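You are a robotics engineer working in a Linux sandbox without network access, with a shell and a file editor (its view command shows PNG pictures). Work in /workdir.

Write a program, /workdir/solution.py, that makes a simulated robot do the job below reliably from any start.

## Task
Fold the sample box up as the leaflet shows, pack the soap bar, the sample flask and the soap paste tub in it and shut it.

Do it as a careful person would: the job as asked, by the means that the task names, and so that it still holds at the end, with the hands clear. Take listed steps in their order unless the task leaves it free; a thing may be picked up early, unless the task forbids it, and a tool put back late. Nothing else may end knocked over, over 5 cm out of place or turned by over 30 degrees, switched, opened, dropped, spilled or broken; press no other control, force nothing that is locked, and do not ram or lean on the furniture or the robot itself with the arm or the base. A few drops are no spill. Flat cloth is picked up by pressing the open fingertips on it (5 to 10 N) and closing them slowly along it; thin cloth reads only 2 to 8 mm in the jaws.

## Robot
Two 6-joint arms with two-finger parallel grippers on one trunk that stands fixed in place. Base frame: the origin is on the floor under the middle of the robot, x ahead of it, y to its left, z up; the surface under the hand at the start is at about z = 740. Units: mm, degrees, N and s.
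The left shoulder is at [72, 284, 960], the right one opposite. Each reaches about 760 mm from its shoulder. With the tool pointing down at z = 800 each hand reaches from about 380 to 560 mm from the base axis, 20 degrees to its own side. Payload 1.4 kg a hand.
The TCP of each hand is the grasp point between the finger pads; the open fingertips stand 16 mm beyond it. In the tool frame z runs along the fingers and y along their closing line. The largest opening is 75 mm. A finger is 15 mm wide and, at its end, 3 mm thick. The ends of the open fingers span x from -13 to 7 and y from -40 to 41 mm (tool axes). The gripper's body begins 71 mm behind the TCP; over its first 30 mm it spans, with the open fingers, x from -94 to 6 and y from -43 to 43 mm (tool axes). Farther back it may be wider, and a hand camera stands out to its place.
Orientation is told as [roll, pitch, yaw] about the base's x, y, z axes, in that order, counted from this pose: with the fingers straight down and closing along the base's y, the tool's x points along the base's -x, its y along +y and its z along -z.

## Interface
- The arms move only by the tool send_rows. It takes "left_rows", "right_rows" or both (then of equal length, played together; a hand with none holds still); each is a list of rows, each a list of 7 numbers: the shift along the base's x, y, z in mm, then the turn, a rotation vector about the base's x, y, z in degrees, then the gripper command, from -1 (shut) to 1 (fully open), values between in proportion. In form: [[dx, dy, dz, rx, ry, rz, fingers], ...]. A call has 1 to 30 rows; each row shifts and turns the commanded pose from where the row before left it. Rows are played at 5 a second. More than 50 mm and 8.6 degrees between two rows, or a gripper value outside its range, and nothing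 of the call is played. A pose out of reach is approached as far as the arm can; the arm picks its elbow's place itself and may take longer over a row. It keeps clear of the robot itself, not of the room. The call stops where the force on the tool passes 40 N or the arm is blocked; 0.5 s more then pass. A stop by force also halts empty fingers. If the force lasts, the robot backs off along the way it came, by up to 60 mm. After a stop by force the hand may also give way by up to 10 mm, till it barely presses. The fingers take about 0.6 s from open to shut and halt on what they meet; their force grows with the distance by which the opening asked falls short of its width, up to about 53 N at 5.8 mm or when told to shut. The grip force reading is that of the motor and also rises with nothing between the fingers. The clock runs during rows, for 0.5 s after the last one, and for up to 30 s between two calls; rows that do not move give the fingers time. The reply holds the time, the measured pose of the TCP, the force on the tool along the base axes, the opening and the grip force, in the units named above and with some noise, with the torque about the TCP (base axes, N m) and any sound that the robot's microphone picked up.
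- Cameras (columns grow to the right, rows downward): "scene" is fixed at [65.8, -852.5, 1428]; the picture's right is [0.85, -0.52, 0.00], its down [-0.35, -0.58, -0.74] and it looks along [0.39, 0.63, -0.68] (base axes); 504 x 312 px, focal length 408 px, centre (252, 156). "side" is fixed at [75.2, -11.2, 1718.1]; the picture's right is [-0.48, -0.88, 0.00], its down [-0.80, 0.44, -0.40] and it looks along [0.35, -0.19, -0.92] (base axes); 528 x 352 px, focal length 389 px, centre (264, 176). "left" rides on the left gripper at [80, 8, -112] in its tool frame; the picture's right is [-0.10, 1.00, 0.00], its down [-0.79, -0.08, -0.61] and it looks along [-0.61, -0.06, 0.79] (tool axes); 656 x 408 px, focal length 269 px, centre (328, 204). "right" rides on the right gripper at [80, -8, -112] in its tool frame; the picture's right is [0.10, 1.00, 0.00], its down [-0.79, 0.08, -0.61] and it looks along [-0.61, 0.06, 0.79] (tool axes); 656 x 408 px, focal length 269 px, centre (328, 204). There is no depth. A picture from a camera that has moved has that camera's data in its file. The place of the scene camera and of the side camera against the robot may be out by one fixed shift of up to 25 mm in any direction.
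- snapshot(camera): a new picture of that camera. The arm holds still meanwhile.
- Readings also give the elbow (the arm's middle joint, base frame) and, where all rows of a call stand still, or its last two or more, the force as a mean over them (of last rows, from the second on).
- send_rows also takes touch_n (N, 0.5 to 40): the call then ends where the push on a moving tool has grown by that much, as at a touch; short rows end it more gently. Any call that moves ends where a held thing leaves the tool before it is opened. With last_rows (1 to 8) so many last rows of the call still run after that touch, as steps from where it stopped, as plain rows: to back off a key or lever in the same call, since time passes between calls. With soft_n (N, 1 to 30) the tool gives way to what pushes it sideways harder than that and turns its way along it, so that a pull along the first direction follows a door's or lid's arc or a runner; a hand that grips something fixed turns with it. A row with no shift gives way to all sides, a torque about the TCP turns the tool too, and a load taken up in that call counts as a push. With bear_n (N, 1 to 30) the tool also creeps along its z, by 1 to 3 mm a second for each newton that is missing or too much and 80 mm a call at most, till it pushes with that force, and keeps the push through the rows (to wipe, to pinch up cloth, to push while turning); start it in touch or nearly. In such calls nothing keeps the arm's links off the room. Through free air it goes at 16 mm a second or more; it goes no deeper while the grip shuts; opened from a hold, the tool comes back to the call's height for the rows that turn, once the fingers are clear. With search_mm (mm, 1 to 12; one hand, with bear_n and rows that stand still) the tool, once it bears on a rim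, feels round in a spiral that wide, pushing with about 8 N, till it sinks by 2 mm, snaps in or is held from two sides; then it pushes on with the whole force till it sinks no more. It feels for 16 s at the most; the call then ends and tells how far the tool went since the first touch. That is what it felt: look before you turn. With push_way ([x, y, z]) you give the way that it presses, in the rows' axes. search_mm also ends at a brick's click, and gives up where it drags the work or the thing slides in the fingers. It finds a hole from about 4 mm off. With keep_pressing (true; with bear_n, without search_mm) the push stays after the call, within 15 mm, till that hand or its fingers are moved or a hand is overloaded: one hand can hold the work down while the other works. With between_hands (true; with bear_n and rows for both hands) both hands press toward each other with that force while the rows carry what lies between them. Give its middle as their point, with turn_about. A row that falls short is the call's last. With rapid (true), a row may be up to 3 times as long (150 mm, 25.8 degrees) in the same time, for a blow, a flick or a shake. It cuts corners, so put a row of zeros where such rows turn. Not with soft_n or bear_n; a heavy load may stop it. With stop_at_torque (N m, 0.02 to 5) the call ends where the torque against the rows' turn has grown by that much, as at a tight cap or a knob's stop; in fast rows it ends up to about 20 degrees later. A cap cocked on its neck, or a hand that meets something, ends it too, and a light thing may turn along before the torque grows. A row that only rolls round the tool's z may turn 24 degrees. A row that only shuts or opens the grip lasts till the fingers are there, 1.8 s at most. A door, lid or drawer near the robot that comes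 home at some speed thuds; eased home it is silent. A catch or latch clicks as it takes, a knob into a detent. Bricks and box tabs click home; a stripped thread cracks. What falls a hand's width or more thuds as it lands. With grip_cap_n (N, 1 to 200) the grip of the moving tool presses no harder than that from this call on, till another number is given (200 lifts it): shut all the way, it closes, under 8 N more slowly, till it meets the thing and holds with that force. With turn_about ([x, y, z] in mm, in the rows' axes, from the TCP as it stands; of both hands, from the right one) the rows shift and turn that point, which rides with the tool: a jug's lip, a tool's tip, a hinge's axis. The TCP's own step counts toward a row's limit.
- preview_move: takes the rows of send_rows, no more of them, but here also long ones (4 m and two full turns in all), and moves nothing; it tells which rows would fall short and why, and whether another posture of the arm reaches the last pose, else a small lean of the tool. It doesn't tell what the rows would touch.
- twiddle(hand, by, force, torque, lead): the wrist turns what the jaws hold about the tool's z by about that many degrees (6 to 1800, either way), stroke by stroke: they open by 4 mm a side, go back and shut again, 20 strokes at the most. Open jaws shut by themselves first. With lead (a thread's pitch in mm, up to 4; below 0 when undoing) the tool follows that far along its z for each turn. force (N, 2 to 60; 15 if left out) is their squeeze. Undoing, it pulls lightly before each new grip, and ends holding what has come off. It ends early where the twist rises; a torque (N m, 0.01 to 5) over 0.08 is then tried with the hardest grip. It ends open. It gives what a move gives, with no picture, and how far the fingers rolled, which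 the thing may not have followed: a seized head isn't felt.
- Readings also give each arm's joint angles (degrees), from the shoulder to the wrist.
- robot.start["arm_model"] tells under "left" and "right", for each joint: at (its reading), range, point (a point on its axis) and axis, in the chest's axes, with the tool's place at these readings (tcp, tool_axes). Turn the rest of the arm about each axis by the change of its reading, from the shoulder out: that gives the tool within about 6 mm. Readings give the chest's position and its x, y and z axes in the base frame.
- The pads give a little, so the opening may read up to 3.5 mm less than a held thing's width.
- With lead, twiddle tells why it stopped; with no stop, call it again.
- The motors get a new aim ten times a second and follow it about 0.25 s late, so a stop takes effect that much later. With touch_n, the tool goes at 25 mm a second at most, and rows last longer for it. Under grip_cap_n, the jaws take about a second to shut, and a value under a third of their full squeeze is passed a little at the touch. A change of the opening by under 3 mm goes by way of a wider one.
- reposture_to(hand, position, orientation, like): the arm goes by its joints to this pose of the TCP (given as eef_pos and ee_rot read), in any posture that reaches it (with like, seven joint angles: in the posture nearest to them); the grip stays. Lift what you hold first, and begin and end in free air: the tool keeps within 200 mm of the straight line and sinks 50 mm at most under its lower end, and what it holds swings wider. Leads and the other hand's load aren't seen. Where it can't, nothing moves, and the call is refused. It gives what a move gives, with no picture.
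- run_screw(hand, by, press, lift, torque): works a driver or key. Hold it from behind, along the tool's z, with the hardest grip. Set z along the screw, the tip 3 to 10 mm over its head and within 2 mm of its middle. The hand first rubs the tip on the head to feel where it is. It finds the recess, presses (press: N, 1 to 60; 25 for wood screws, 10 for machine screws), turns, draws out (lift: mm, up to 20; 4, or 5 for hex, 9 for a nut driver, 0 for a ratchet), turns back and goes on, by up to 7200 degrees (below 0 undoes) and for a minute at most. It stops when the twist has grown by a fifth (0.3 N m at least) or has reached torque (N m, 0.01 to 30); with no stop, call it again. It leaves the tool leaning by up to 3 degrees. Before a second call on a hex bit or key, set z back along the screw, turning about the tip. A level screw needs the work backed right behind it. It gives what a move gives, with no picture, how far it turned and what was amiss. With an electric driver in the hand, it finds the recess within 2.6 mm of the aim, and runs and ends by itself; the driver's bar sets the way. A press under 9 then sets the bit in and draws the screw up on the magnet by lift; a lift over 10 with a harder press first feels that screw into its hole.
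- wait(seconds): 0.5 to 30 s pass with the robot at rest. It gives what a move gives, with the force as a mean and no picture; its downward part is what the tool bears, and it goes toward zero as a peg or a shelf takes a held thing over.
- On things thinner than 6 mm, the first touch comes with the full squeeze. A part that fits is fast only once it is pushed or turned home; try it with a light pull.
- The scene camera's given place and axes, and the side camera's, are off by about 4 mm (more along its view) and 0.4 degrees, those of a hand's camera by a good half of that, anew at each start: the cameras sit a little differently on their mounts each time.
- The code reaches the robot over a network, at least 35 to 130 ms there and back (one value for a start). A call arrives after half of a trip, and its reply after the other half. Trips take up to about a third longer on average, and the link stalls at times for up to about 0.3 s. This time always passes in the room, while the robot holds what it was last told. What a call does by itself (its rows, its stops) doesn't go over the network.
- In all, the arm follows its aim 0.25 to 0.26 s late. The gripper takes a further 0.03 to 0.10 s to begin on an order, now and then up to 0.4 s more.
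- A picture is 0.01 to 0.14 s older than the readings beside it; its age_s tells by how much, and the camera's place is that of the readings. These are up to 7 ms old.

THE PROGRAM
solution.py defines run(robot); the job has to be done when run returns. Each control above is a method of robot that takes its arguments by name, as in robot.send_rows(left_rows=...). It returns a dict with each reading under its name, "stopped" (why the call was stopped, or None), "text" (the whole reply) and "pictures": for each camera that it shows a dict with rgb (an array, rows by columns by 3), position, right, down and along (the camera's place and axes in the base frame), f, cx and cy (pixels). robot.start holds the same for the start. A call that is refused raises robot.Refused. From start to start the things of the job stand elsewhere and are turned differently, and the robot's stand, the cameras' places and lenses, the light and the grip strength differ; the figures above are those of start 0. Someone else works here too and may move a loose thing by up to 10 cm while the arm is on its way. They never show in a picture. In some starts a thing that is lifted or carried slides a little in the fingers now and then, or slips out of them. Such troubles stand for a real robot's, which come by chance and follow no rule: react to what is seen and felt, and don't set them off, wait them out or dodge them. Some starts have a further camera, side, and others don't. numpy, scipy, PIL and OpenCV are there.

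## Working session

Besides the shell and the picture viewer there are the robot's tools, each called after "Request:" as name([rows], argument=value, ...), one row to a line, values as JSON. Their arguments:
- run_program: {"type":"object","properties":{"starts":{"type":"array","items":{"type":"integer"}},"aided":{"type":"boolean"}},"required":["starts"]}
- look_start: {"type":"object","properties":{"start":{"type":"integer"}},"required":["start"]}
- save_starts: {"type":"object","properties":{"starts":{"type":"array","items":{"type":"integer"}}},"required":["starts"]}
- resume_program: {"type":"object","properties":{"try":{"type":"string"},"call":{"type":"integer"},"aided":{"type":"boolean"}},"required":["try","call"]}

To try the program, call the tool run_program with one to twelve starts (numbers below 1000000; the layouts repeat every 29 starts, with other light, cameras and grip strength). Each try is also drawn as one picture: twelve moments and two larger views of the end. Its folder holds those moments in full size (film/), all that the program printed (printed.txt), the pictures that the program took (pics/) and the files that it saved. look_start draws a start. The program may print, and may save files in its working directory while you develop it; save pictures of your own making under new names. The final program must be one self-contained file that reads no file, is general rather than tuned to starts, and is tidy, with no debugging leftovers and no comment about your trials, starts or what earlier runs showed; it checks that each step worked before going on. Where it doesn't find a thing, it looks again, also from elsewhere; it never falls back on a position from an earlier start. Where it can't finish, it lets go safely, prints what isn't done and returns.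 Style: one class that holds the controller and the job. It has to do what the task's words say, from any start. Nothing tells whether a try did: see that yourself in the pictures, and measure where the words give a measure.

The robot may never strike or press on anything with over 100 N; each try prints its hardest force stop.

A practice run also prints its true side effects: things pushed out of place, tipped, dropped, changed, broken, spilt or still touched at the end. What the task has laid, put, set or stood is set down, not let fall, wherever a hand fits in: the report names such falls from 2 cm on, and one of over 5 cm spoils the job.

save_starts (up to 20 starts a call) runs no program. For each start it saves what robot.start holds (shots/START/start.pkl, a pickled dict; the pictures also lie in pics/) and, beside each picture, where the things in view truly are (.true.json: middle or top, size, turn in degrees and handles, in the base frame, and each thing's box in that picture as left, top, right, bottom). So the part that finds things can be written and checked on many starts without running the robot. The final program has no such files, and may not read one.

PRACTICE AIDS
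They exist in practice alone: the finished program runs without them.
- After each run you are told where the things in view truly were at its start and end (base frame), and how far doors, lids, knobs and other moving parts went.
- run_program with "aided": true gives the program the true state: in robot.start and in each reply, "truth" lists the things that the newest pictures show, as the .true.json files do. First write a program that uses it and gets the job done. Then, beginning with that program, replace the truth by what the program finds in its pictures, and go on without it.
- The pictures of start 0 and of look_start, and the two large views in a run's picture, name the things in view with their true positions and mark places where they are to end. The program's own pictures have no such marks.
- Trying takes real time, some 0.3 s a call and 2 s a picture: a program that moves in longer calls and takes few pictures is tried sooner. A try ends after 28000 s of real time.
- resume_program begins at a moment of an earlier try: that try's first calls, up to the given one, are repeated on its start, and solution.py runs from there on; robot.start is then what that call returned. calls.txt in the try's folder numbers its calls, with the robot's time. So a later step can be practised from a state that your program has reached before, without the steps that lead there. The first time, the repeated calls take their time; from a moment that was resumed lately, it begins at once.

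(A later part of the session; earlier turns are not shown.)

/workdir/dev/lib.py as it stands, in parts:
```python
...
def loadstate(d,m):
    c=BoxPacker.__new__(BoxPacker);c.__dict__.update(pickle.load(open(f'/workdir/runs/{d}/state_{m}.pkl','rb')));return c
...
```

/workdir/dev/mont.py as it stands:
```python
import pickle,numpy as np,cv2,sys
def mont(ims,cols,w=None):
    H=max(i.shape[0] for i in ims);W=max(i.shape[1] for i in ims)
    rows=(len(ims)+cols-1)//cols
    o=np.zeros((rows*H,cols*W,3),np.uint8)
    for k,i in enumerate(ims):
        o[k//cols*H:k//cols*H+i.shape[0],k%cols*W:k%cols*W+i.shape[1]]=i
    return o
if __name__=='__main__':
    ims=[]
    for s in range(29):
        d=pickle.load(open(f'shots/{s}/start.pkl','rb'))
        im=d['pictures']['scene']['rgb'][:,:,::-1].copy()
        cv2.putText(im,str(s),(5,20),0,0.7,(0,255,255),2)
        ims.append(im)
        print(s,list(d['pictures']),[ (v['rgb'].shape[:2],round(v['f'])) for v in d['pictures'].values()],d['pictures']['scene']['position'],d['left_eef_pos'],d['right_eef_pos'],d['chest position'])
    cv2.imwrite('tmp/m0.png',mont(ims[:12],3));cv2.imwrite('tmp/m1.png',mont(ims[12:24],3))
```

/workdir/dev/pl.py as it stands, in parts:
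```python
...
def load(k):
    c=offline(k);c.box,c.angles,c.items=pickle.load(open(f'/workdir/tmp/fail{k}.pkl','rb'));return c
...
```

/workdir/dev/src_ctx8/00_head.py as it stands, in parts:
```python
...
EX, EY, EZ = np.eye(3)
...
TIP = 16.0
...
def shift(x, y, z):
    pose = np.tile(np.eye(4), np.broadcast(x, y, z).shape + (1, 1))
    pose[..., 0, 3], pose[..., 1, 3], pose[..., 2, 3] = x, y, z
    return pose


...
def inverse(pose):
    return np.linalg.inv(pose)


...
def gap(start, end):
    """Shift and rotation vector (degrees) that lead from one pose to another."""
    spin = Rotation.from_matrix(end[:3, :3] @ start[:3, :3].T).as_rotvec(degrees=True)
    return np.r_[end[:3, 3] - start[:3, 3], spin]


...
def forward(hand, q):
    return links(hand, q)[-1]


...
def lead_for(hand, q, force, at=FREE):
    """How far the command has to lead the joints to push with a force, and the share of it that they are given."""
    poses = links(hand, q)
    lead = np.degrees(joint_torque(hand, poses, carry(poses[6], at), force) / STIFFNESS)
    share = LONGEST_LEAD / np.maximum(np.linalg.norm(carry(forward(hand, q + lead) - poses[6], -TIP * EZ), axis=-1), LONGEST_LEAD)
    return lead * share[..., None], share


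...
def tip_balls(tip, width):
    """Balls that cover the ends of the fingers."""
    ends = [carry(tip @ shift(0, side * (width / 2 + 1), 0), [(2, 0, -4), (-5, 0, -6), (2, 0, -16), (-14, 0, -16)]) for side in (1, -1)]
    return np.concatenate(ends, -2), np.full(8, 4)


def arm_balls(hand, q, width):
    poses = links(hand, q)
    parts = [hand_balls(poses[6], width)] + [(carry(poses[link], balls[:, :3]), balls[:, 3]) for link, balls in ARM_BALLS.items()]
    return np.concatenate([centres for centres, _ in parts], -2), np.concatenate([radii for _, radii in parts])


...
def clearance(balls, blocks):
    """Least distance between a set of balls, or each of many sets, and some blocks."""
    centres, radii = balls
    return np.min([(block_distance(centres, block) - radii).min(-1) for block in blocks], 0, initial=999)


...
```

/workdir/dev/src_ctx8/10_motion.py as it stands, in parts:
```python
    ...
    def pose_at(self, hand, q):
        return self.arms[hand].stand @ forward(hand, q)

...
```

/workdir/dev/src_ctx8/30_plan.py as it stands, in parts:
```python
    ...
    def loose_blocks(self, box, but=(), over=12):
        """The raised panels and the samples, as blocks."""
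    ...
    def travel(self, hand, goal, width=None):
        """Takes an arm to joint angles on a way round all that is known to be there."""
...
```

Request:
run_program(starts=[17,4,0,3,18,46,39,34], aided=true)

```text
start 17: the program ran to its end; ended at 291 s after 169 calls; force stops 0; side effects: none; picture: runs/086_start17/film.png
truly, at the start (base frame, mm): sample box middle [365.0, 162.0, 741.0], turned -6.0 degrees; soap bar middle [348.0, -142.0, 751.0], turned -84.0 degrees; sample box inside top [365.0, 164.0, 743.0], turned -6.0 degrees; sample flask middle [590.0, -177.0, 750.0], turned -36.0 degrees; soap paste tub middle [454.0, -145.0, 750.0], turned 61.0 degrees; sample box left side middle [249.0, 175.0, 741.0], turned to 0.0 degrees (shut 90.0, open 0.0); sample box front wall middle [353.0, 57.0, 741.0], turned to -0.0 degrees (shut 90.0, open 0.0); sample box left front ear middle [238.0, 68.0, 741.0], turned to -0.0 degrees (shut 90.0, open 0.0); sample box wall top middle [350.0, 29.0, 741.0], turned to -0.0 degrees (shut 90.0, open 0.0); sample box inner wall middle [347.0, 2.0, 741.0], turned to 0.0 degrees (shut 90.0, open 0.0); sample box back wall middle [376.0, 268.0, 741.0], turned to -0.0 degrees (shut 90.0, open 0.0); refill can middle [480.0, -535.0, 823.0], turned -90.0 degrees; sample box left back ear middle [261.0, 280.0, 741.0], turned to 0.0 degrees (shut 90.0, open 0.0); sample box right side middle [480.0, 150.0, 741.0], turned to 0.0 degrees (shut 90.0, open 0.0); sample box right front ear middle [468.0, 43.0, 741.0], turned to -0.0 degrees (shut 90.0, open 0.0); sample box right back ear middle [492.0, 255.0, 741.0], turned to 0.0 degrees (shut 90.0, open 0.0)
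truly, at the end (base frame, mm): sample box middle [388.0, 158.0, 741.0], turned -5.0 degrees; soap bar middle [348.0, -142.0, 751.0], turned -84.0 degrees; sample box inside top [389.0, 160.0, 743.0], turned -5.0 degrees; sample flask middle [590.0, -177.0, 750.0], turned -36.0 degrees; soap paste tub middle [454.0, -145.0, 750.0], turned 61.0 degrees; refill can middle [480.0, -535.0, 823.0], turned -90.0 degrees; sample box lid middle [407.0, 365.0, 742.0], turned to -0.0 degrees (shut 90.0, open 0.0); sample box back wall middle [398.0, 264.0, 741.0], turned to 0.0 degrees (shut 90.0, open 0.0); sample box left lid wing middle [302.0, 378.0, 741.0], turned to -0.0 degrees (shut 90.0, open 0.0); sample box left back ear middle [282.0, 274.0, 742.0], turned to 0.1 degrees (shut 90.0, open 0.0); sample box lid flap middle [416.0, 461.0, 742.0], turned to 0.0 degrees (shut 90.0, open 0.0); sample box right lid wing middle [513.0, 358.0, 742.0], turned to 0.0 degrees (shut 90.0, open 0.0); sample box right back ear middle [513.0, 253.0, 742.0], turned to 0.7 degrees (shut 90.0, open 0.0); sample box left side middle [273.0, 169.0, 742.0], turned to 0.1 degrees (shut 90.0, open 0.0); sample box right side middle [504.0, 148.0, 742.0], turned to 0.0 degrees (shut 90.0, open 0.0); box folding leaflet middle [684.0, 184.0, 873.0], turned -90.0 degrees
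truly, parts that move: sample box left side turns from 90 (shut) to 0 (open) degrees: 0 at the start, 0 to 0.1 on the way, 0.1 at the end; sample box front wall turns from 90 (shut) to 0 (open) degrees: -0 at the start, -0 to 0.2 on the way, 0.1 at the end; sample box left front ear turns from 90 (shut) to 0 (open) degrees: -0 at the start, -0 to -0 on the way, -0 at the end; sample box wall top turns from 90 (shut) to 0 (open) degrees: -0 at the start, -0 to -0 on the way, -0 at the end; sample box inner wall turns from 90 (shut) to 0 (open) degrees: 0 at the start, 0 to 0 on the way, -0 at the end; sample box back wall turns from 90 (shut) to 0 (open) degrees: -0 at the start, -0 to 0.2 on the way, 0 at the end; sample box left back ear turns from 90 (shut) to 0 (open) degrees: 0 at the start, 0 to 0.1 on the way, 0.1 at the end; sample box right side turns from 90 (shut) to 0 (open) degrees: 0 at the start, -0.1 to 9.1 on the way, 0 at the end

start 4: the program ran to its end; ended at 316 s after 166 calls; force stops 0; side effects: none; picture: runs/086_start4/film.png
truly, at the start (base frame, mm): sample box middle [429.0, -103.0, 741.0], turned -19.0 degrees; soap bar middle [389.0, -431.0, 751.0], turned -106.0 degrees; sample box inside top [429.0, -102.0, 743.0], turned -19.0 degrees; sample flask middle [642.0, -351.0, 750.0], turned -21.0 degrees; soap paste tub middle [586.0, -465.0, 750.0], turned 20.0 degrees; sample box left side middle [319.0, -67.0, 741.0], turned to 0.0 degrees (shut 90.0, open 0.0); sample box left back ear middle [352.0, 34.0, 741.0], turned to 0.0 degrees (shut 90.0, open 0.0); sample box inner wall middle [377.0, -257.0, 741.0], turned to 0.0 degrees (shut 90.0, open 0.0); sample box left front ear middle [285.0,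 -168.0, 741.0], turned to -0.0 degrees (shut 90.0, open 0.0); sample box wall top middle [386.0, -231.0, 741.0], turned to -0.0 degrees (shut 90.0, open 0.0); sample box left lid wing middle [395.0, 130.0, 741.0], turned to 0.0 degrees (shut 90.0, open 0.0); sample box back wall middle [462.0, -3.0, 741.0], turned to -0.0 degrees (shut 90.0, open 0.0); sample box front wall middle [395.0, -204.0, 741.0], turned to -0.0 degrees (shut 90.0, open 0.0); sample box right front ear middle [505.0, -242.0, 741.0], turned to -0.0 degrees (shut 90.0, open 0.0); sample box lid middle [495.0, 93.0, 741.0], turned to 0.0 degrees (shut 90.0, open 0.0); sample box right side middle [539.0, -140.0, 741.0], turned to 0.0 degrees (shut 90.0, open 0.0)
truly, at the end (base frame, mm): sample box middle [422.0, -103.0, 741.0], turned -20.0 degrees; soap bar middle [389.0, -431.0, 751.0], turned -106.0 degrees; sample box inside top [423.0, -101.0, 743.0], turned -20.0 degrees; sample flask middle [642.0, -351.0, 750.0], turned -21.0 degrees; soap paste tub middle [586.0, -465.0, 750.0], turned 20.0 degrees; sample box inner wall middle [366.0, -254.0, 742.0], turned to -0.0 degrees (shut 90.0, open 0.0); sample box wall top middle [376.0, -228.0, 742.0], turned to -0.0 degrees (shut 90.0, open 0.0); sample box front wall middle [385.0, -202.0, 742.0], turned to 0.2 degrees (shut 90.0, open 0.0); sample box left front ear middle [276.0, -163.0, 742.0], turned to 0.1 degrees (shut 90.0, open 0.0); sample box right front ear middle [494.0, -244.0, 742.0], turned to 0.4 degrees (shut 90.0, open 0.0); sample box left lid wing middle [397.0, 131.0, 742.0], turned to 0.0 degrees (shut 90.0, open 0.0); sample box left side middle [314.0, -62.0, 742.0], turned to 0.1 degrees (shut 90.0, open 0.0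); sample box lid flap middle [529.0, 182.0, 741.0], turned to -0.0 degrees (shut 90.0, open 0.0); sample box left back ear middle [351.0, 37.0, 742.0], turned to 0.1 degrees (shut 90.0, open 0.0); sample box right side middle [531.0, -143.0, 742.0], turned to 0.6 degrees (shut 90.0, open 0.0)
truly, parts that move: sample box left side turns from 90 (shut) to 0 (open) degrees: 0 at the start, 0 to 0.1 on the way, 0.1 at the end; sample box left back ear turns from 90 (shut) to 0 (open) degrees: 0 at the start, 0 to 0.1 on the way, 0.1 at the end; sample box inner wall turns from 90 (shut) to 0 (open) degrees: 0 at the start, 0 to 0 on the way, -0 at the end; sample box left front ear turns from 90 (shut) to 0 (open) degrees: -0 at the start, -0 to 0.1 on the way, 0.1 at the end; sample box wall top turns from 90 (shut) to 0 (open) degrees: -0 at the start, -0 to -0 on the way, -0 at the end; sample box left lid wing turns from 90 (shut) to 0 (open) degrees: 0 at the start, 0 to 0 on the way, 0 at the end; sample box back wall turns from 90 (shut) to 0 (open) degrees: -0 at the start, -0.1 to -0 on the way, -0 at the end; sample box front wall turns from 90 (shut) to 0 (open) degrees: -0 at the start, -0 to 0.2 on the way, 0.2 at the end

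start 0: the program ran to its end; ended at 319 s after 165 calls; force stops 0; side effects: none; picture: runs/086_start0/film.png
truly, at the start (base frame, mm): sample box middle [324.0, -168.0, 741.0], turned -4.0 degrees; soap bar middle [595.0, -374.0, 751.0], turned 70.0 degrees; sample box inside top [324.0, -166.0, 743.0], turned -4.0 degrees; sample flask middle [267.0, -493.0, 750.0], turned -70.0 degrees; soap paste tub middle [512.0, -540.0, 750.0], turned 143.0 degrees; sample box inner wall middle [314.0, -329.0, 741.0], turned to 0.0 degrees (shut 90.0, open 0.0); sample box wall top middle [316.0, -302.0, 741.0], turned to -0.0 degrees (shut 90.0, open 0.0); sample box left back ear middle [215.0, -55.0, 741.0], turned to 0.0 degrees (shut 90.0, open 0.0); sample box front wall middle [317.0, -274.0, 741.0], turned to -0.0 degrees (shut 90.0, open 0.0); sample box back wall middle [331.0, -62.0, 741.0], turned to -0.0 degrees (shut 90.0, open 0.0); sample box left lid wing middle [232.0, 49.0, 741.0], turned to 0.0 degrees (shut 90.0, open 0.0); sample box lid middle [338.0, 39.0, 741.0], turned to 0.0 degrees (shut 90.0, open 0.0); sample box right front ear middle [433.0, -282.0, 741.0], turned to -0.0 degrees (shut 90.0, open 0.0); sample box left front ear middle [202.0, -267.0, 741.0], turned to -0.0 degrees (shut 90.0, open 0.0); sample box left side middle [208.0, -160.0, 741.0], turned to 0.0 degrees (shut 90.0, open 0.0); sample box lid flap middle [344.0, 135.0, 741.0], turned to 0.0 degrees (shut 90.0, open 0.0)
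truly, at the end (base frame, mm): sample box middle [314.0, -169.0, 741.0], turned -6.0 degrees; soap bar middle [595.0, -374.0, 751.0], turned 70.0 degrees; sample box inside top [314.0, -167.0, 743.0], turned -6.0 degrees; sample flask middle [267.0, -493.0, 750.0], turned -70.0 degrees; soap paste tub middle [512.0, -540.0, 750.0], turned 143.0 degrees; sample box inner wall middle [297.0, -329.0, 742.0], turned to -0.0 degrees (shut 90.0, open 0.0); sample box wall top middle [300.0, -302.0, 742.0], turned to -0.0 degrees (shut 90.0, open 0.0); sample box front wall middle [303.0, -274.0, 742.0], turned to 0.3 degrees (shut 90.0, open 0.0); sample box left front ear middle [187.0, -263.0, 742.0], turned to 0.1 degrees (shut 90.0, open 0.0); sample box right front ear middle [418.0, -288.0, 742.0], turned to 0.4 degrees (shut 90.0, open 0.0); sample box left side middle [199.0, -156.0, 741.0], turned to -0.0 degrees (shut 90.0, open 0.0); sample box lid flap middle [347.0, 133.0, 741.0], turned to -0.0 degrees (shut 90.0, open 0.0); sample box right side middle [430.0, -181.0, 742.0], turned to 0.1 degrees (shut 90.0, open 0.0); sample box back wall middle [326.0, -63.0, 742.0], turned to 0.0 degrees (shut 90.0, open 0.0); sample box left lid wing middle [232.0, 52.0, 742.0], turned to 0.0 degrees (shut 90.0, open 0.0); sample box left back ear middle [210.0, -51.0, 742.0], turned to 0.2 degrees (shut 90.0, open 0.0)
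truly, parts that move: sample box inner wall turns from 90 (shut) to 0 (open) degrees: 0 at the start, 0 to 0 on the way, -0 at the end; sample box wall top turns from 90 (shut) to 0 (open) degrees: -0 at the start, -0 to -0 on the way, -0 at the end; sample box left back ear turns from 90 (shut) to 0 (open) degrees: 0 at the start, 0 to 0.2 on the way, 0.2 at the end; sample box front wall turns from 90 (shut) to 0 (open) degrees: -0 at the start, -0 to 0.3 on the way, 0.3 at the end; sample box back wall turns from 90 (shut) to 0 (open) degrees: -0 at the start, -0 to 0.1 on the way, 0 at the end; sample box left lid wing turns from 90 (shut) to 0 (open) degrees: 0 at the start, 0 to 0 on the way, 0 at the end; sample box lid turns from 90 (shut) to 0 (open) degrees: 0 at the start, 0 to 0 on the way, 0 at the end; sample box right front ear turns from 90 (shut) to 0 (open) degrees: -0 at the start, -0 to 0.4 on the way, 0.4 at the end

start 3: the program ran to its end; ended at 307 s after 168 calls; force stops 0; side effects: none; picture: runs/086_start3/film.png
truly, at the start (base frame, mm): sample box middle [432.0, 201.0, 741.0], turned 22.0 degrees; soap bar middle [463.0, -67.0, 751.0], turned 164.0 degrees; sample box inside top [432.0, 202.0, 743.0], turned 22.0 degrees; sample flask middle [383.0, -172.0, 750.0], turned -1.0 degrees; soap paste tub middle [563.0, -175.0, 750.0], turned -31.0 degrees; sample box left side middle [324.0, 158.0, 741.0], turned to 0.0 degrees (shut 90.0, open 0.0); sample box left front ear middle [364.0, 58.0, 741.0], turned to -0.0 degrees (shut 90.0, open 0.0); sample box left back ear middle [286.0, 256.0, 741.0], turned to 0.0 degrees (shut 90.0, open 0.0); sample box inner wall middle [491.0, 50.0, 741.0], turned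 to -0.0 degrees (shut 90.0, open 0.0); sample box front wall middle [471.0, 102.0, 741.0], turned to -0.0 degrees (shut 90.0, open 0.0); sample box wall top middle [481.0, 76.0, 741.0], turned to -0.0 degrees (shut 90.0, open 0.0); sample box back wall middle [393.0, 299.0, 741.0], turned to -0.0 degrees (shut 90.0, open 0.0); sample box left lid wing middle [257.0, 358.0, 741.0], turned to 0.0 degrees (shut 90.0, open 0.0); sample box right side middle [540.0, 243.0, 741.0], turned to 0.0 degrees (shut 90.0, open 0.0); sample box right front ear middle [580.0, 143.0, 741.0], turned to -0.0 degrees (shut 90.0, open 0.0); sample box lid middle [356.0, 393.0, 741.0], turned to -0.0 degrees (shut 90.0, open 0.0)
truly, at the end (base frame, mm): sample box middle [432.0, 200.0, 742.0], turned 23.0 degrees; soap bar middle [463.0, -67.0, 751.0], turned 164.0 degrees; sample box inside top [431.0, 202.0, 743.0], turned 23.0 degrees; sample flask middle [383.0, -172.0, 750.0], turned -1.0 degrees; soap paste tub middle [563.0, -175.0, 750.0], turned -31.0 degrees; sample box left lid wing middle [253.0, 354.0, 741.0], turned to -0.0 degrees (shut 90.0, open 0.0); sample box left back ear middle [284.0, 253.0, 742.0], turned to -0.0 degrees (shut 90.0, open 0.0); sample box lid middle [352.0, 391.0, 741.0], turned to 0.0 degrees (shut 90.0, open 0.0); sample box back wall middle [391.0, 298.0, 742.0], turned to -0.1 degrees (shut 90.0, open 0.0); sample box lid flap middle [315.0, 481.0, 742.0], turned to 0.3 degrees (shut 90.0, open 0.0); refill can middle [530.0, -485.0, 823.0], turned -90.0 degrees; sample box left side middle [324.0, 156.0, 742.0], turned to 0.1 degrees (shut 90.0, open 0.0); sample box right lid wing middle [449.0, 435.0, 742.0], turned to 0.6 degrees (shut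 90.0, open 0.0); sample box right back ear middle [498.0, 342.0, 742.0], turned to 0.0 degrees (shut 90.0, open 0.0); sample box right side middle [539.0, 245.0, 742.0], turned to 0.1 degrees (shut 90.0, open 0.0); sample box left front ear middle [366.0, 56.0, 742.0], turned to 0.0 degrees (shut 90.0, open 0.0)
truly, parts that move: sample box left side turns from 90 (shut) to 0 (open) degrees: 0 at the start, 0 to 0.1 on the way, 0.1 at the end; sample box left front ear turns from 90 (shut) to 0 (open) degrees: -0 at the start, -0 to -0 on the way, 0 at the end; sample box left back ear turns from 90 (shut) to 0 (open) degrees: 0 at the start, 0 to 0 on the way, -0 at the end; sample box inner wall turns from 90 (shut) to 0 (open) degrees: -0 at the start, -0 to -0 on the way, -0 at the end; sample box front wall turns from 90 (shut) to 0 (open) degrees: -0 at the start, -0 to -0 on the way, 0 at the end; sample box wall top turns from 90 (shut) to 0 (open) degrees: -0 at the start, -0 to -0 on the way, -0 at the end; sample box back wall turns from 90 (shut) to 0 (open) degrees: -0 at the start, -0.1 to -0 on the way, -0.1 at the end; sample box left lid wing turns from 90 (shut) to 0 (open) degrees: 0 at the start, 0 to 0 on the way, -0 at the end

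start 18: the program ran to its end; ended at 298 s after 162 calls; force stops 0; side effects: none; picture: runs/086_start18/film.png
truly, at the start (base frame, mm): sample box middle [424.0, 93.0, 741.0], turned 34.0 degrees; soap bar middle [553.0, -139.0, 751.0], turned -49.0 degrees; sample box inside top [423.0, 94.0, 743.0], turned 34.0 degrees; sample flask middle [683.0, -185.0, 750.0], turned 19.0 degrees; soap paste tub middle [652.0, -53.0, 750.0], turned 60.0 degrees; sample box left back ear middle [269.0, 117.0, 741.0], turned to 0.0 degrees (shut 90.0, open 0.0); sample box back wall middle [365.0, 181.0, 741.0], turned to -0.0 degrees (shut 90.0, open 0.0); sample box left side middle [328.0, 29.0, 741.0], turned to 0.0 degrees (shut 90.0, open 0.0); sample box left lid wing middle [220.0, 209.0, 741.0], turned to 0.0 degrees (shut 90.0, open 0.0); sample box left front ear middle [388.0, -61.0, 741.0], turned to -0.0 degrees (shut 90.0, open 0.0); sample box lid middle [309.0, 265.0, 741.0], turned to 0.0 degrees (shut 90.0, open 0.0); sample box front wall middle [483.0, 5.0, 741.0], turned to -0.0 degrees (shut 90.0, open 0.0); sample box right back ear middle [462.0, 245.0, 741.0], turned to 0.0 degrees (shut 90.0, open 0.0); sample box right side middle [521.0, 157.0, 741.0], turned to 0.0 degrees (shut 90.0, open 0.0); sample box wall top middle [499.0, -19.0, 741.0], turned to -0.0 degrees (shut 90.0, open 0.0); sample box right lid wing middle [396.0, 327.0, 741.0], turned to 0.0 degrees (shut 90.0, open 0.0)
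truly, at the end (base frame, mm): sample box middle [437.0, 97.0, 742.0], turned 37.0 degrees; soap bar middle [553.0, -139.0, 751.0], turned -49.0 degrees; sample box inside top [436.0, 99.0, 743.0], turned 37.0 degrees; sample flask middle [683.0, -185.0, 750.0], turned 19.0 degrees; soap paste tub middle [652.0, -53.0, 750.0], turned 60.0 degrees; sample box lid flap middle [255.0, 341.0, 742.0], turned to 0.0 degrees (shut 90.0, open 0.0); sample box lid middle [313.0, 264.0, 742.0], turned to -0.0 degrees (shut 90.0, open 0.0); sample box right lid wing middle [396.0, 329.0, 742.0], turned to 0.0 degrees (shut 90.0, open 0.0); sample box left lid wing middle [226.0, 203.0, 742.0], turned to -0.0 degrees (shut 90.0, open 0.0); sample box back wall middle [373.0, 183.0, 742.0], turned to 0.0 degrees (shut 90.0, open 0.0); box folding leaflet middle [584.0, 322.0, 873.0], turned -45.0 degrees; sample box right back ear middle [466.0, 252.0, 742.0], turned to 0.9 degrees (shut 90.0, open 0.0); sample box left back ear middle [280.0, 113.0, 742.0], turned to 0.1 degrees (shut 90.0, open 0.0); sample box right side middle [530.0, 167.0, 742.0], turned to -0.1 degrees (shut 90.0, open 0.0)
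truly, parts that move: sample box left back ear turns from 90 (shut) to 0 (open) degrees: 0 at the start, 0 to 0.1 on the way, 0.1 at the end; sample box back wall turns from 90 (shut) to 0 (open) degrees: -0 at the start, -0 to 0.2 on the way, 0 at the end; sample box left side turns from 90 (shut) to 0 (open) degrees: 0 at the start, 0 to 0 on the way, 0 at the end; sample box left lid wing turns from 90 (shut) to 0 (open) degrees: 0 at the start, 0 to 0 on the way, -0 at the end; sample box left front ear turns from 90 (shut) to 0 (open) degrees: -0 at the start, -0 to -0 on the way, -0 at the end; sample box lid turns from 90 (shut) to 0 (open) degrees: 0 at the start, -0.2 to 0 on the way, -0 at the end; sample box front wall turns from 90 (shut) to 0 (open) degrees: -0 at the start, -0 to 0.3 on the way, 0.3 at the end; sample box right back ear turns from 90 (shut) to 0 (open) degrees: 0 at the start, 0 to 0.9 on the way, 0.9 at the end

start 46: the program ran to its end; ended at 288 s after 162 calls; force stops 0; side effects: none; picture: runs/086_start46/film.png
truly, at the start (base frame, mm): sample box middle [365.0, 162.0, 741.0], turned -6.0 degrees; soap bar middle [348.0, -142.0, 751.0], turned -84.0 degrees; sample box inside top [365.0, 164.0, 743.0], turned -6.0 degrees; sample flask middle [590.0, -178.0, 750.0], turned -36.0 degrees; soap paste tub middle [454.0, -145.0, 750.0], turned 61.0 degrees; refill can middle [480.0, -535.0, 823.0], turned -90.0 degrees; sample box front wall middle [353.0, 57.0, 741.0], turned to -0.0 degrees (shut 90.0, open 0.0); sample box wall top middle [350.0, 29.0, 741.0], turned to -0.0 degrees (shut 90.0, open 0.0); sample box left front ear middle [238.0, 68.0, 741.0], turned to -0.0 degrees (shut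 90.0, open 0.0); sample box left side middle [249.0, 175.0, 741.0], turned to 0.0 degrees (shut 90.0, open 0.0); sample box inner wall middle [347.0, 2.0, 741.0], turned to 0.0 degrees (shut 90.0, open 0.0); sample box right front ear middle [468.0, 43.0, 741.0], turned to -0.0 degrees (shut 90.0, open 0.0); sample box right side middle [480.0, 149.0, 741.0], turned to 0.0 degrees (shut 90.0, open 0.0); sample box back wall middle [377.0, 268.0, 741.0], turned to -0.0 degrees (shut 90.0, open 0.0); sample box left back ear middle [261.0, 280.0, 741.0], turned to 0.0 degrees (shut 90.0, open 0.0); sample box right back ear middle [492.0, 254.0, 741.0], turned to 0.0 degrees (shut 90.0, open 0.0)
truly, at the end (base frame, mm): sample box middle [381.0, 162.0, 741.0], turned -5.0 degrees; soap bar middle [348.0, -142.0, 751.0], turned -84.0 degrees; sample box inside top [382.0, 164.0, 743.0], turned -5.0 degrees; sample flask middle [590.0, -178.0, 750.0], turned -36.0 degrees; soap paste tub middle [454.0, -145.0, 750.0], turned 61.0 degrees; sample box left lid wing middle [294.0, 381.0, 742.0], turned to 0.0 degrees (shut 90.0, open 0.0); sample box left back ear middle [275.0, 277.0, 742.0], turned to 0.1 degrees (shut 90.0, open 0.0); sample box lid middle [399.0, 368.0, 742.0], turned to -0.0 degrees (shut 90.0, open 0.0); sample box back wall middle [391.0, 268.0, 742.0], turned to 0.0 degrees (shut 90.0, open 0.0); sample box left side middle [266.0, 172.0, 742.0], turned to 0.1 degrees (shut 90.0, open 0.0); refill can middle [480.0, -535.0, 823.0], turned -90.0 degrees; sample box lid flap middle [407.0, 465.0, 741.0], turned to 0.0 degrees (shut 90.0, open 0.0); sample box right lid wing middle [505.0, 363.0, 742.0], turned to 0.0 degrees (shut 90.0, open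 0.0); sample box right back ear middle [506.0, 257.0, 742.0], turned to 0.7 degrees (shut 90.0, open 0.0); sample box left front ear middle [257.0, 65.0, 742.0], turned to 0.1 degrees (shut 90.0, open 0.0); sample box right side middle [497.0, 152.0, 742.0], turned to 0.4 degrees (shut 90.0, open 0.0)
truly, parts that move: sample box front wall turns from 90 (shut) to 0 (open) degrees: -0 at the start, -0 to 0.2 on the way, 0.2 at the end; sample box wall top turns from 90 (shut) to 0 (open) degrees: -0 at the start, -0 to -0 on the way, -0 at the end; sample box left front ear turns from 90 (shut) to 0 (open) degrees: -0 at the start, -0 to 0.1 on the way, 0.1 at the end; sample box left side turns from 90 (shut) to 0 (open) degrees: 0 at the start, 0 to 0.2 on the way, 0.1 at the end; sample box inner wall turns from 90 (shut) to 0 (open) degrees: 0 at the start, 0 to 0 on the way, -0 at the end; sample box right front ear turns from 90 (shut) to 0 (open) degrees: -0 at the start, -0 to 0.1 on the way, 0.1 at the end; sample box right side turns from 90 (shut) to 0 (open) degrees: 0 at the start, -0.1 to 9.3 on the way, 0.4 at the end; sample box back wall turns from 90 (shut) to 0 (open) degrees: -0 at the start, -0 to 0.2 on the way, 0 at the end

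start 39: the program ran to its end; ended at 352 s after 185 calls; force stops 0; side effects: none; picture: runs/086_start39/film.png
truly, at the start (base frame, mm): sample box middle [354.0, 189.0, 741.0], turned 29.0 degrees; soap bar middle [334.0, -96.0, 751.0], turned 89.0 degrees; sample box inside top [353.0, 190.0, 743.0], turned 29.0 degrees; sample flask middle [525.0, -117.0, 750.0], turned 30.0 degrees; soap paste tub middle [391.0, -220.0, 750.0], turned -52.0 degrees; sample box front wall middle [406.0, 96.0, 741.0], turned to -0.0 degrees (shut 90.0, open 0.0); sample box left side middle [253.0, 132.0, 741.0], turned to 0.0 degrees (shut 90.0, open 0.0); sample box wall top middle [420.0, 72.0, 741.0], turned to -0.0 degrees (shut 90.0, open 0.0); sample box right side middle [455.0, 246.0, 741.0], turned to 0.0 degrees (shut 90.0, open 0.0); sample box back wall middle [302.0, 281.0, 741.0], turned to -0.0 degrees (shut 90.0, open 0.0); sample box left front ear middle [306.0, 38.0, 741.0], turned to -0.0 degrees (shut 90.0, open 0.0); sample box inner wall middle [433.0, 48.0, 741.0], turned to -0.0 degrees (shut 90.0, open 0.0); sample box right front ear middle [508.0, 152.0, 741.0], turned to -0.0 degrees (shut 90.0, open 0.0); sample box left back ear middle [201.0, 224.0, 741.0], turned to 0.0 degrees (shut 90.0, open 0.0); sample box right back ear middle [403.0, 338.0, 741.0], turned to 0.0 degrees (shut 90.0, open 0.0); box folding leaflet middle [634.0, 167.0, 873.0], turned -91.0 degrees
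truly, at the end (base frame, mm): sample box middle [353.0, 193.0, 742.0], turned 31.0 degrees; soap bar middle [334.0, -96.0, 751.0], turned 89.0 degrees; sample box inside top [352.0, 194.0, 743.0], turned 31.0 degrees; sample flask middle [525.0, -117.0, 750.0], turned 30.0 degrees; soap paste tub middle [391.0, -220.0, 750.0], turned -52.0 degrees; refill can middle [430.0, -485.0, 823.0], turned -90.0 degrees; sample box lid middle [246.0, 370.0, 742.0], turned to -0.1 degrees (shut 90.0, open 0.0); sample box back wall middle [298.0, 284.0, 742.0], turned to 0.1 degrees (shut 90.0, open 0.0); sample box right lid wing middle [335.0, 428.0, 742.0], turned to 0.0 degrees (shut 90.0, open 0.0); sample box right back ear middle [398.0, 343.0, 742.0], turned to 0.3 degrees (shut 90.0, open 0.0); sample box left lid wing middle [154.0, 318.0, 742.0], turned to -0.0 degrees (shut 90.0, open 0.0); sample box lid flap middle [196.0, 453.0, 742.0], turned to 0.0 degrees (shut 90.0, open 0.0); sample box left back ear middle [199.0, 223.0, 742.0], turned to 0.1 degrees (shut 90.0, open 0.0); sample box right side middle [453.0, 253.0, 742.0], turned to -0.0 degrees (shut 90.0, open 0.0); sample box left side middle [254.0, 133.0, 741.0], turned to -0.0 degrees (shut 90.0, open 0.0); sample box front wall middle [408.0, 102.0, 742.0], turned to 0.2 degrees (shut 90.0, open 0.0)
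truly, parts that move: sample box front wall turns from 90 (shut) to 0 (open) degrees: -0 at the start, -0 to 0.3 on the way, 0.2 at the end; sample box left side turns from 90 (shut) to 0 (open) degrees: 0 at the start, 0 to 0 on the way, -0 at the end; sample box wall top turns from 90 (shut) to 0 (open) degrees: -0 at the start, -0 to -0 on the way, -0 at the end; sample box right side turns from 90 (shut) to 0 (open) degrees: 0 at the start, 0 to 8.5 on the way, -0 at the end; sample box back wall turns from 90 (shut) to 0 (open) degrees: -0 at the start, -0 to 0.2 on the way, 0.1 at the end; sample box left front ear turns from 90 (shut) to 0 (open) degrees: -0 at the start, -0 to -0 on the way, -0 at the end; sample box inner wall turns from 90 (shut) to 0 (open) degrees: -0 at the start, -0 to -0 on the way, -0 at the end; sample box right front ear turns from 90 (shut) to 0 (open) degrees: -0 at the start, -0.5 to 0.3 on the way, 0.2 at the end

start 34: the program ran to its end; ended at 308 s after 164 calls; force stops 2, the hardest at 40 N; side effects: none; picture: runs/086_start34/film.png
truly, at the start (base frame, mm): sample box middle [457.0, -90.0, 741.0], turned 2.0 degrees; soap bar middle [541.0, -378.0, 751.0], turned -41.0 degrees; sample box inside top [457.0, -88.0, 743.0], turned 2.0 degrees; sample flask middle [384.0, -492.0, 750.0], turned 165.0 degrees; soap paste tub middle [654.0, -486.0, 750.0], turned -129.0 degrees; sample box left back ear middle [337.0, 11.0, 741.0], turned to 0.0 degrees (shut 90.0, open 0.0); sample box left side middle [341.0, -95.0, 741.0], turned to 0.0 degrees (shut 90.0, open 0.0); sample box left lid wing middle [343.0, 116.0, 741.0], turned to 0.0 degrees (shut 90.0, open 0.0); sample box left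 front ear middle [345.0, -202.0, 741.0], turned to -0.0 degrees (shut 90.0, open 0.0); sample box back wall middle [453.0, 16.0, 741.0], turned to -0.0 degrees (shut 90.0, open 0.0); sample box lid middle [449.0, 117.0, 741.0], turned to 0.0 degrees (shut 90.0, open 0.0); sample box inner wall middle [463.0, -252.0, 741.0], turned to 0.0 degrees (shut 90.0, open 0.0); sample box front wall middle [461.0, -196.0, 741.0], turned to -0.0 degrees (shut 90.0, open 0.0); sample box wall top middle [462.0, -224.0, 741.0], turned to -0.0 degrees (shut 90.0, open 0.0); sample box lid flap middle [445.0, 213.0, 741.0], turned to 0.0 degrees (shut 90.0, open 0.0); sample box right back ear middle [569.0, 20.0, 741.0], turned to 0.0 degrees (shut 90.0, open 0.0)
truly, at the end (base frame, mm): sample box middle [451.0, -82.0, 742.0], turned 0.0 degrees; soap bar middle [541.0, -378.0, 751.0], turned -41.0 degrees; sample box inside top [451.0, -80.0, 743.0], turned 0.0 degrees; sample flask middle [384.0, -492.0, 750.0], turned 165.0 degrees; soap paste tub middle [654.0, -486.0, 750.0], turned -129.0 degrees; sample box left front ear middle [334.0, -188.0, 742.0], turned to 0.0 degrees (shut 90.0, open 0.0); sample box inner wall middle [450.0, -243.0, 742.0], turned to 0.0 degrees (shut 90.0, open 0.0); sample box wall top middle [450.0, -216.0, 742.0], turned to 0.0 degrees (shut 90.0, open 0.0); sample box lid flap middle [453.0, 222.0, 742.0], turned to 0.7 degrees (shut 90.0, open 0.0); sample box left lid wing middle [347.0, 130.0, 742.0], turned to 0.3 degrees (shut 90.0, open 0.0); sample box front wall middle [450.0, -188.0, 742.0], turned to 0.0 degrees (shut 90.0, open 0.0); sample box left side middle [335.0, -81.0, 742.0], turned to 0.0 degrees (shut 90.0, open 0.0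); sample box lid middle [453.0, 126.0, 741.0], turned to 0.0 degrees (shut 90.0, open 0.0)
truly, parts that move: sample box left back ear turns from 90 (shut) to 0 (open) degrees: 0 at the start, 0 to 0.1 on the way, 0.1 at the end; sample box left side turns from 90 (shut) to 0 (open) degrees: 0 at the start, 0 to 0 on the way, 0 at the end; sample box left lid wing turns from 90 (shut) to 0 (open) degrees: 0 at the start, 0 to 0.3 on the way, 0.3 at the end; sample box left front ear turns from 90 (shut) to 0 (open) degrees: -0 at the start, -0 to -0 on the way, 0 at the end; sample box back wall turns from 90 (shut) to 0 (open) degrees: -0 at the start, -0.1 to -0 on the way, -0 at the end; sample box lid turns from 90 (shut) to 0 (open) degrees: 0 at the start, -0.1 to 0 on the way, 0 at the end; sample box inner wall turns from 90 (shut) to 0 (open) degrees: 0 at the start, 0 to 0 on the way, 0 at the end; sample box front wall turns from 90 (shut) to 0 (open) degrees: -0 at the start, -0 to -0 on the way, 0 at the end
```

```bash
cd /workdir; for d in runs/086_*; do echo -n "${d:14} $(grep FAR $d/log.txt | cut -c5-) | "; grep TRIAL $d/log.txt | awk '{printf "%s/%s:%s(%s) ", $4,$6,$7,$12}'; echo; done; grep -h TRIAL runs/086_start17/log.txt runs/086_start34/log.txt | cut -c7-; grep -h stop runs/086_start34/log.txt | cut -c1-90
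```

```text
0 0.94 right side right 2.3 | 0/0:OK(F19) 0/1:OK(F20) -1.5/0:OK(F20) -3/0:BAD(F19) -1.5/1:OK(F20) -3/1:BAD(F20) -4.5/1:BAD(F19) 0/0:OK(F19) 1.5/1:OK(F21) 
17 0.98 right side left 2.0 | 0/0:BAD(F17) 0/1:OK(F20) -1.5/0:OK(F17) -3/0:BAD(F17) -1.5/1:OK(F20) -3/1:BAD(F19) -4.5/1:BAD(F10) 0/0:BAD(F4) 1.5/1:BAD(F7) 
18 0.64 right side left 0.9 | 0/0:OK(F18) 0/1:OK(F25) -1.5/0:OK(F17) -3/0:BAD(F17) -1.5/1:OK(F23) -3/1:OK(F18) -4.5/1:BAD(F19) 0/0:OK(F17) 1.5/1:OK(F24) 
3 1.0 right lid wing left 1.9 | 0/0:OK(F19) 0/1:OK(F20) -1.5/0:BAD(F19) -3/0:OK(F18) -1.5/1:OK(F19) -3/1:BAD(F19) -4.5/1:BAD(F18) 0/0:OK(F19) 1.5/1:OK(F20) 
34 -0.33 lid flap left 2.1 | 0/0:OK(F26) 0/1:OK(F26) -1.5/0:OK(F26) -3/0:BAD(F-0) -1.5/1:OK(F26) -3/1:BAD(F2) -4.5/1:OK(F27) 0/0:OK(F25) 1.5/1:OK(F26) 
39 0.84 right side left 1.2 | 0/0:OK(F20) 0/1:OK(F20) -1.5/0:BAD(F18) -3/0:OK(F18) -1.5/1:OK(F20) -3/1:BAD(F19) -4.5/1:BAD(F18) 0/0:OK(F18) 1.5/1:OK(F20) 
4 0.84 right side right 1.2 | 0/0:OK(F18) 0/1:OK(F20) -1.5/0:BAD(F18) -3/0:OK(F17) -1.5/1:OK(F21) -3/1:OK(F20) -4.5/1:BAD(F20) 0/0:OK(F18) 1.5/1:OK(F19) 
46 0.98 right side left 2.3 | 0/0:BAD(F17) 0/1:OK(F20) -1.5/0:BAD(F16) -3/0:BAD(F17) -1.5/1:BAD(F19) -3/1:BAD(F18) -4.5/1:BAD(F17) 0/0:BAD(F19) 1.5/1:OK(F18) 
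Rs bias 0 reb 0 BAD a 0.0>0.1 w -3.6>-15.7 F17 t0 -1.3 t1 3.4
Rs bias 0 reb 1 OK  a -0.0>6.7 w 2.5>-0.9 F20 t0 -1.7 t1 4.0
Rs bias -1.5 reb 0 OK  a 0.0>6.6 w -7.3>-7.3 F17 t0 -2.5 t1 4.7
Rs bias -3 reb 0 BAD a -0.0>9.1 w -9.1>-9.1 F17 t0 -3.5 t1 5.5
Rs bias -1.5 reb 1 OK  a -0.0>7.3 w -7.8>-7.8 F20 t0 -2.9 t1 4.2
Rs bias -3 reb 1 BAD a -0.0>8.9 w -10.6>-10.6 F19 t0 -3.5 t1 5.5
Rs bias -4.5 reb 1 BAD a 0.0>0.0 w -15.9>-16.1 F10 t0 -3.9 t1 6.5
Rs bias 0 reb 0 BAD a -0.0>-0.0 w -15.1>-15.3 F4 t0 -0.1 t1 6.0
Rs bias 1.5 reb 1 BAD a -0.0>0.0 w -11.0>-15.4 F7 t0 0.1 t1 4.0
flap bias 0 reb 0 OK  a 0.0>5.6 w 3.7>3.5 F26 t0 -2.2 t1 2.6
flap bias 0 reb 1 OK  a 1.1>6.4 w 3.6>3.4 F26 t0 -2.1 t1 2.6
flap bias -1.5 reb 0 OK  a 1.3>6.3 w -4.7>-4.7 F26 t0 -2.7 t1 3.4
flap bias -3 reb 0 BAD a 0.0>0.1 w 1.5>-16.3 F-0 t0 -2.9 t1 3.4
flap bias -1.5 reb 1 OK  a -0.0>6.5 w -2.9>-3.0 F26 t0 -2.7 t1 3.5
flap bias -3 reb 1 BAD a 0.0>0.1 w -0.6>-13.2 F2 t0 -3.1 t1 4.1
flap bias -4.5 reb 1 OK  a -0.1>7.4 w -6.1>-6.2 F27 t0 -3.2 t1 4.3
flap bias 0 reb 0 OK  a 0.0>5.8 w 2.8>2.7 F25 t0 -2.3 t1 2.7
flap bias 1.5 reb 1 OK  a 0.1>3.9 w 6.7>6.2 F26 t0 -1.8 t1 1.0
87 stop in row 1 (left hand): the force on the tool passed its limit at 40 N (the readings
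115 stop in row 1 (left hand): the force on the tool passed its limit at 40 N (the reading
```

```bash
cd /workdir && f(){ W=190 dev/st $1 $2 | grep -v ' w7[45]\.\| 30[0-9]\]\| 31[0-9]\]\|sure' | sed 's/\(ask\|tub\)([^)]*)//g' | cut -c1-140; }; f 085_start4 22 | sed -n '4,28p'; cat dev/flow.py dev/fs
```

```text
703  R[-22 -25 71] e[-3.4 -4.8 -3.7] F[1 -1 1] w0.3 g40 bw=45
 vis chk [-1.4 1.7 -0.9]
705  R[-22 -25 32] e[-2.1 -3.7 -2.6] F[1 -1 2] w0.3 g40
706  R[-22 -25 32] e[-0.7 0.6 -0.7] F[1 -2 -2] w0.3 g40
707  R[-22 -25 26] e[0.2 0.7 0.7] F[1 -3 8] w0.3 g40 bar(335 -157 754 y-38 t0) box(373 -165 741 y-40 t0)
708  R[-22 -25 26] e[0.5 0. -1.4] F[1 -4 20] w0.3 g40 box(373 -164 741 y-40 t0)
709  L[0 157 167] e[-0.8 -1.7 -2.] F[-5 -2 0] w0.0 g40 bar(335 -156 754 y-38 t0)
710  L[0 127 157] e[-1.7 -2.9 0.4] F[8 3 0] w0.0 g40
711  L[0 28 134] e[-4.1 4.5 8.6] F[-1 6 8] w0.0 g40 Lbe=95 lid=59
712  R[-22 -25 26] e[-0.7 3.2 1.] F[2 -1 4] w0.3 g40 Lbe=101 Lw=89 bar(335 -155 754 y-38 t0) lid=58
713  R[-22 -55 71] e[-0.8 -0.5 -1.3] F[1 3 -2] w0.3 g40 Lw=88  bar(333 -163 754 y-38 t0) box(371 -172 741 y-40 t0) bw=69 
716  L[0 11 84] e[8.9 -5.7 35.5] F[-2 2 10] w0.0 g40 Lbe=118 Ls=90 Lw=87 Rbe=113 Rs=90 Rw=100  bar(331 -170 754 y-38 t0) box(369 -180 741 y-
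717  L[0 11 84] e[8.7 -8.1 29.5] F[0 2 12] w0.0 g40 Lbe=114 Ls=92 Lw=93 Rbe=110 Rs=91 Rw=105 bw=79 lid=59
718  L[0 11 84] e[7.5 -9.6 24.3] F[1 2 14] w0.0 g40 Rbe=111 bw=80
719  L[0 11 84] e[5.8 -10.3 19.8] F[0 1 13] w0.0 g41 Lbe=113 Lw=94 Rs=92 bw=82 lid=60
720  R[0 -68 124] e[-2.1 -4.2 -3.3] F[2 0 2] w45.8 g0 Lbe=90 Lw=92 Rbe=90 Rw=100  bar(328 -162 754 y-38 t0) box(365 -170 741 y-39 t0) bw=90 
721  R[0 -58 111] e[-1.9 -4.5 -2.7] F[0 -1 2] w45.8 g0
722  R[0 -58 111] e[-2.6 -2.6 -2.7] F[-2 -3 0] w45.8 g0
723  R[0 -58 111] e[-0.2 -0.3 -0.2] F[-2 -3 0] w45.8 g0 bw=91
724  R[0 -58 99] e[-0.6 -0.6 -3.5] F[1 0 2] w45.8 g0
725  L[0 95 23] e[-3.2 -2.5 0.3] F[0 1 2] w0.0 g40 Lbe=89 Rbe=89  bar(329 -159 754 y-38 t0) box(366 -168 741 y-40 t0) bw=86 flap=52 lid=76 
726  L[0 89 9] e[-0.2 0.6 1.] F[1 1 1] w0.0 g40
727  L[0 89 3] e[-2.3 1.6 -1.4] F[-1 2 7] w0.0 g40
728  L[0 89 3] e[-6.4 1.2 -7.7] F[-1 2 21] w0.0 g40
729  R[0 -42 84] e[0.3 1.3 -1.4] F[-2 -8 3] w46.2 g2 Lbe=90 Rbe=90  bar(337 -152 754 y-37 t0) box(375 -159 741 y-38 t0) flap=79 lid=79 
# offline planning of the whole flow: python3 dev/flow.py k k k
import os;os.environ["OMP_NUM_THREADS"]=os.environ["OPENBLAS_NUM_THREADS"]="1"
exec(open('/workdir/dev/lib.py').read())
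from multiprocessing import Pool
class Fake(BoxPacker):
    def play(s,tracks,**k):
        names=[sys._getframe(i).f_code.co_name for i in (1,2,3,4)]
        for h,t in tracks.items():
            m=min(leeway(q) for q,*_ in t)
            if m<0: s.out.append('LEE%d(%s)'%(m,[f for f in names if f not in('go','move','follow','grip')][0]))
            a=s.arms[h];a.aim,a.width,a.push=t[-1]
            if 'lift' in names: s.reading[h+'_width']=a.width+12 if names[0]=='grip' else s.reading[h+'_width']
            else: s.reading[h+'_width']=a.width+(9 if 'roll_front' in names else 40 if len(a.load) or k.get('grip_cap_n')==40 else 0)
        return True
    def true_joints(s,h): return s.arms[h].aim
    def note(s,r): pass
    def look(s,c): pass
    def survey(s): pass
    def observe(s,*a): pass
    def check_box(s,w): pass
    def find_sample(s,n): pass
    def track_sample(s,*v): return True
    def check_card(s,h): pass
    def prepare(s,*a,**k):
        w=super().prepare(*a,**k);s.out.append('%s%.1f'%(w.hand[0],w.cost));return w
    def transfer(s,n,w): s.out.append('%s%.1f'%(w.hand[0],w.cost));super().transfer(n,w)
    def slide_box(s,t):
        s.out.append('>(%d,%d,%d)'%tuple(gap(np.eye(4),inverse(s.table)@t[-1])[[0,1,5]].round()));super().slide_box(t)
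    def attempt(s,words,method,arguments):
        s.out.append('| '+(SH.get(method.args[0],method.args[0][-3:]) if hasattr(method,'args') else method.__name__))
        try: method()
        except InterruptedError as e: s.out.append('FAIL '+str(e));raise
        s.withdraw()
def f(k):
    c=offline(k);c.__class__=Fake;c.out=[];c.clicks=2;c.robot.wait=lambda **k:0;t=time.time()
    try: c.work()
    except InterruptedError: pickle.dump((c.box,c.angles,c.items),open(f'/workdir/tmp/fail{k}.pkl','wb'))
    return '%d (%d) %.0fs '%(k,TB[k][2],time.time()-t)+' '.join(c.out)
if __name__=='__main__':
  with Pool(2) as p:
    for l in p.imap(f,[int(a) for a in sys.argv[1:]] or range(29)): print(l,flush=True)
#!/bin/bash
cd /workdir; timeout 570 python3 dev/flow.py "$@" 2>&1| grep -v "^The box" > tmp/flow.txt; awk '{n=gsub(/>\(/,">("); s=$0; if (s ~ /FAIL|LEE|Not |Error/) print "\n",$1,$2,$3,n,substr(s,length(s)-130); else printf "%s ok(%d %s) ", $1,n,$3}' tmp/flow.txt
```

```bash
cd /workdir && cat dev/sub.py && cat > tmp/a.py <<'E'
exec(open('dev/lib.py').read())
def moves(d):
    f=open(f'runs/{d}/moves.pk','rb');o=[]
    while 1:
        try:o.append(pickle.load(f))
        except EOFError: return o
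M=moves('085_start23');h,fn,q0,q1,qs,way,push,err,n=M[324];q=q1+err
m=qs-lead_for(h,q,-3*EZ)[0]+lead_for(h,q,-20*EZ)[0]
g=gap(forward(h,M[325][3])@shift(0,0,-TIP),forward(h,m)@shift(0,0,-TIP));print(g,np.linalg.norm(g[:3]),np.linalg.norm(g[3:]))
# travel in 3
v=pickle.load(open('runs/085_start3/v867_right.pkl','rb'));c=loadstate('085_start3','26');c.box=v['box'];c.angles=v['angles'];c.arms=v['arms'];c.reading=v['reading']
M=moves('085_start3')
i=[i for i,m in enumerate(M) if m[0]=='left' and m[1]=='swing' and np.abs((inverse(c.box)@c.pose_at('left',m[3]+m[7]))[:3,3]-(0,285,51)).max()<4][0]
goal=M[i][3]+M[i][7];c.arms['right'].aim=M[i-1][3]
def sw(h,stops,w):
    print(np.array([c.arms[h].aim]+stops))
    for a,b in zip([c.arms[h].aim]+stops,stops):
        q=np.linspace(a,b,12);T=forward(h,q)
        print(np.minimum(clearance(arm_balls(h,q,0),c.loose_blocks(c.box)),clearance(tip_balls(T,0),c.loose_blocks(c.box))).round(),(inverse(c.box)@T)[::3,:3,3].round().tolist())
c.swing=sw;c.travel('left',goal,0)
E
python3 tmp/a.py
```

```text
def sub(f,a,b):
    f='/workdir/'+(f if '/' in f else __import__('glob').glob('src/'+f+'*',root_dir='/workdir')[0])
    s=open(f).read();assert s.count(a)==1,(f,s.count(a),a);open(f,'w').write(s.replace(a,b))
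def cut(f,a,b,new):
    f=f if '/' in f else __import__('glob').glob('/workdir/src/'+f+'*')[0];s=open(f).read();i=s.index(a);j=s.index(b,i) if b else len(s);open(f,'w').write(s[:i]+new+s[j:])
[ 48.6 574.7 -23.   23.4  58.3  96.8] 577.2424933984981 115.41171091459927Traceback (most recent call last):
  File "/workdir/tmp/a.py", line 13, in <module>
    i=[i for i,m in enumerate(M) if m[0]=='left' and m[1]=='swing' and np.abs((inverse(c.box)@c.pose_at('left',m[3]+m[7]))[:3,3]-(0,285,51)).max()<4][0]
      ~~~~~~~~~~~~~~~~~~~~~~~~~~~~~~~~~~~~~~~~~~~~~~~~~~~~~~~~~~~~~~~~~~~~~~~~~~~~~~~~~~~~~~~~~~~~~~~~~~~~~~~~~~~~~~~~~~~~~~~~~~~~~~~~~~~~~~~~~~~~~~~^^^
IndexError: list index out of range
```

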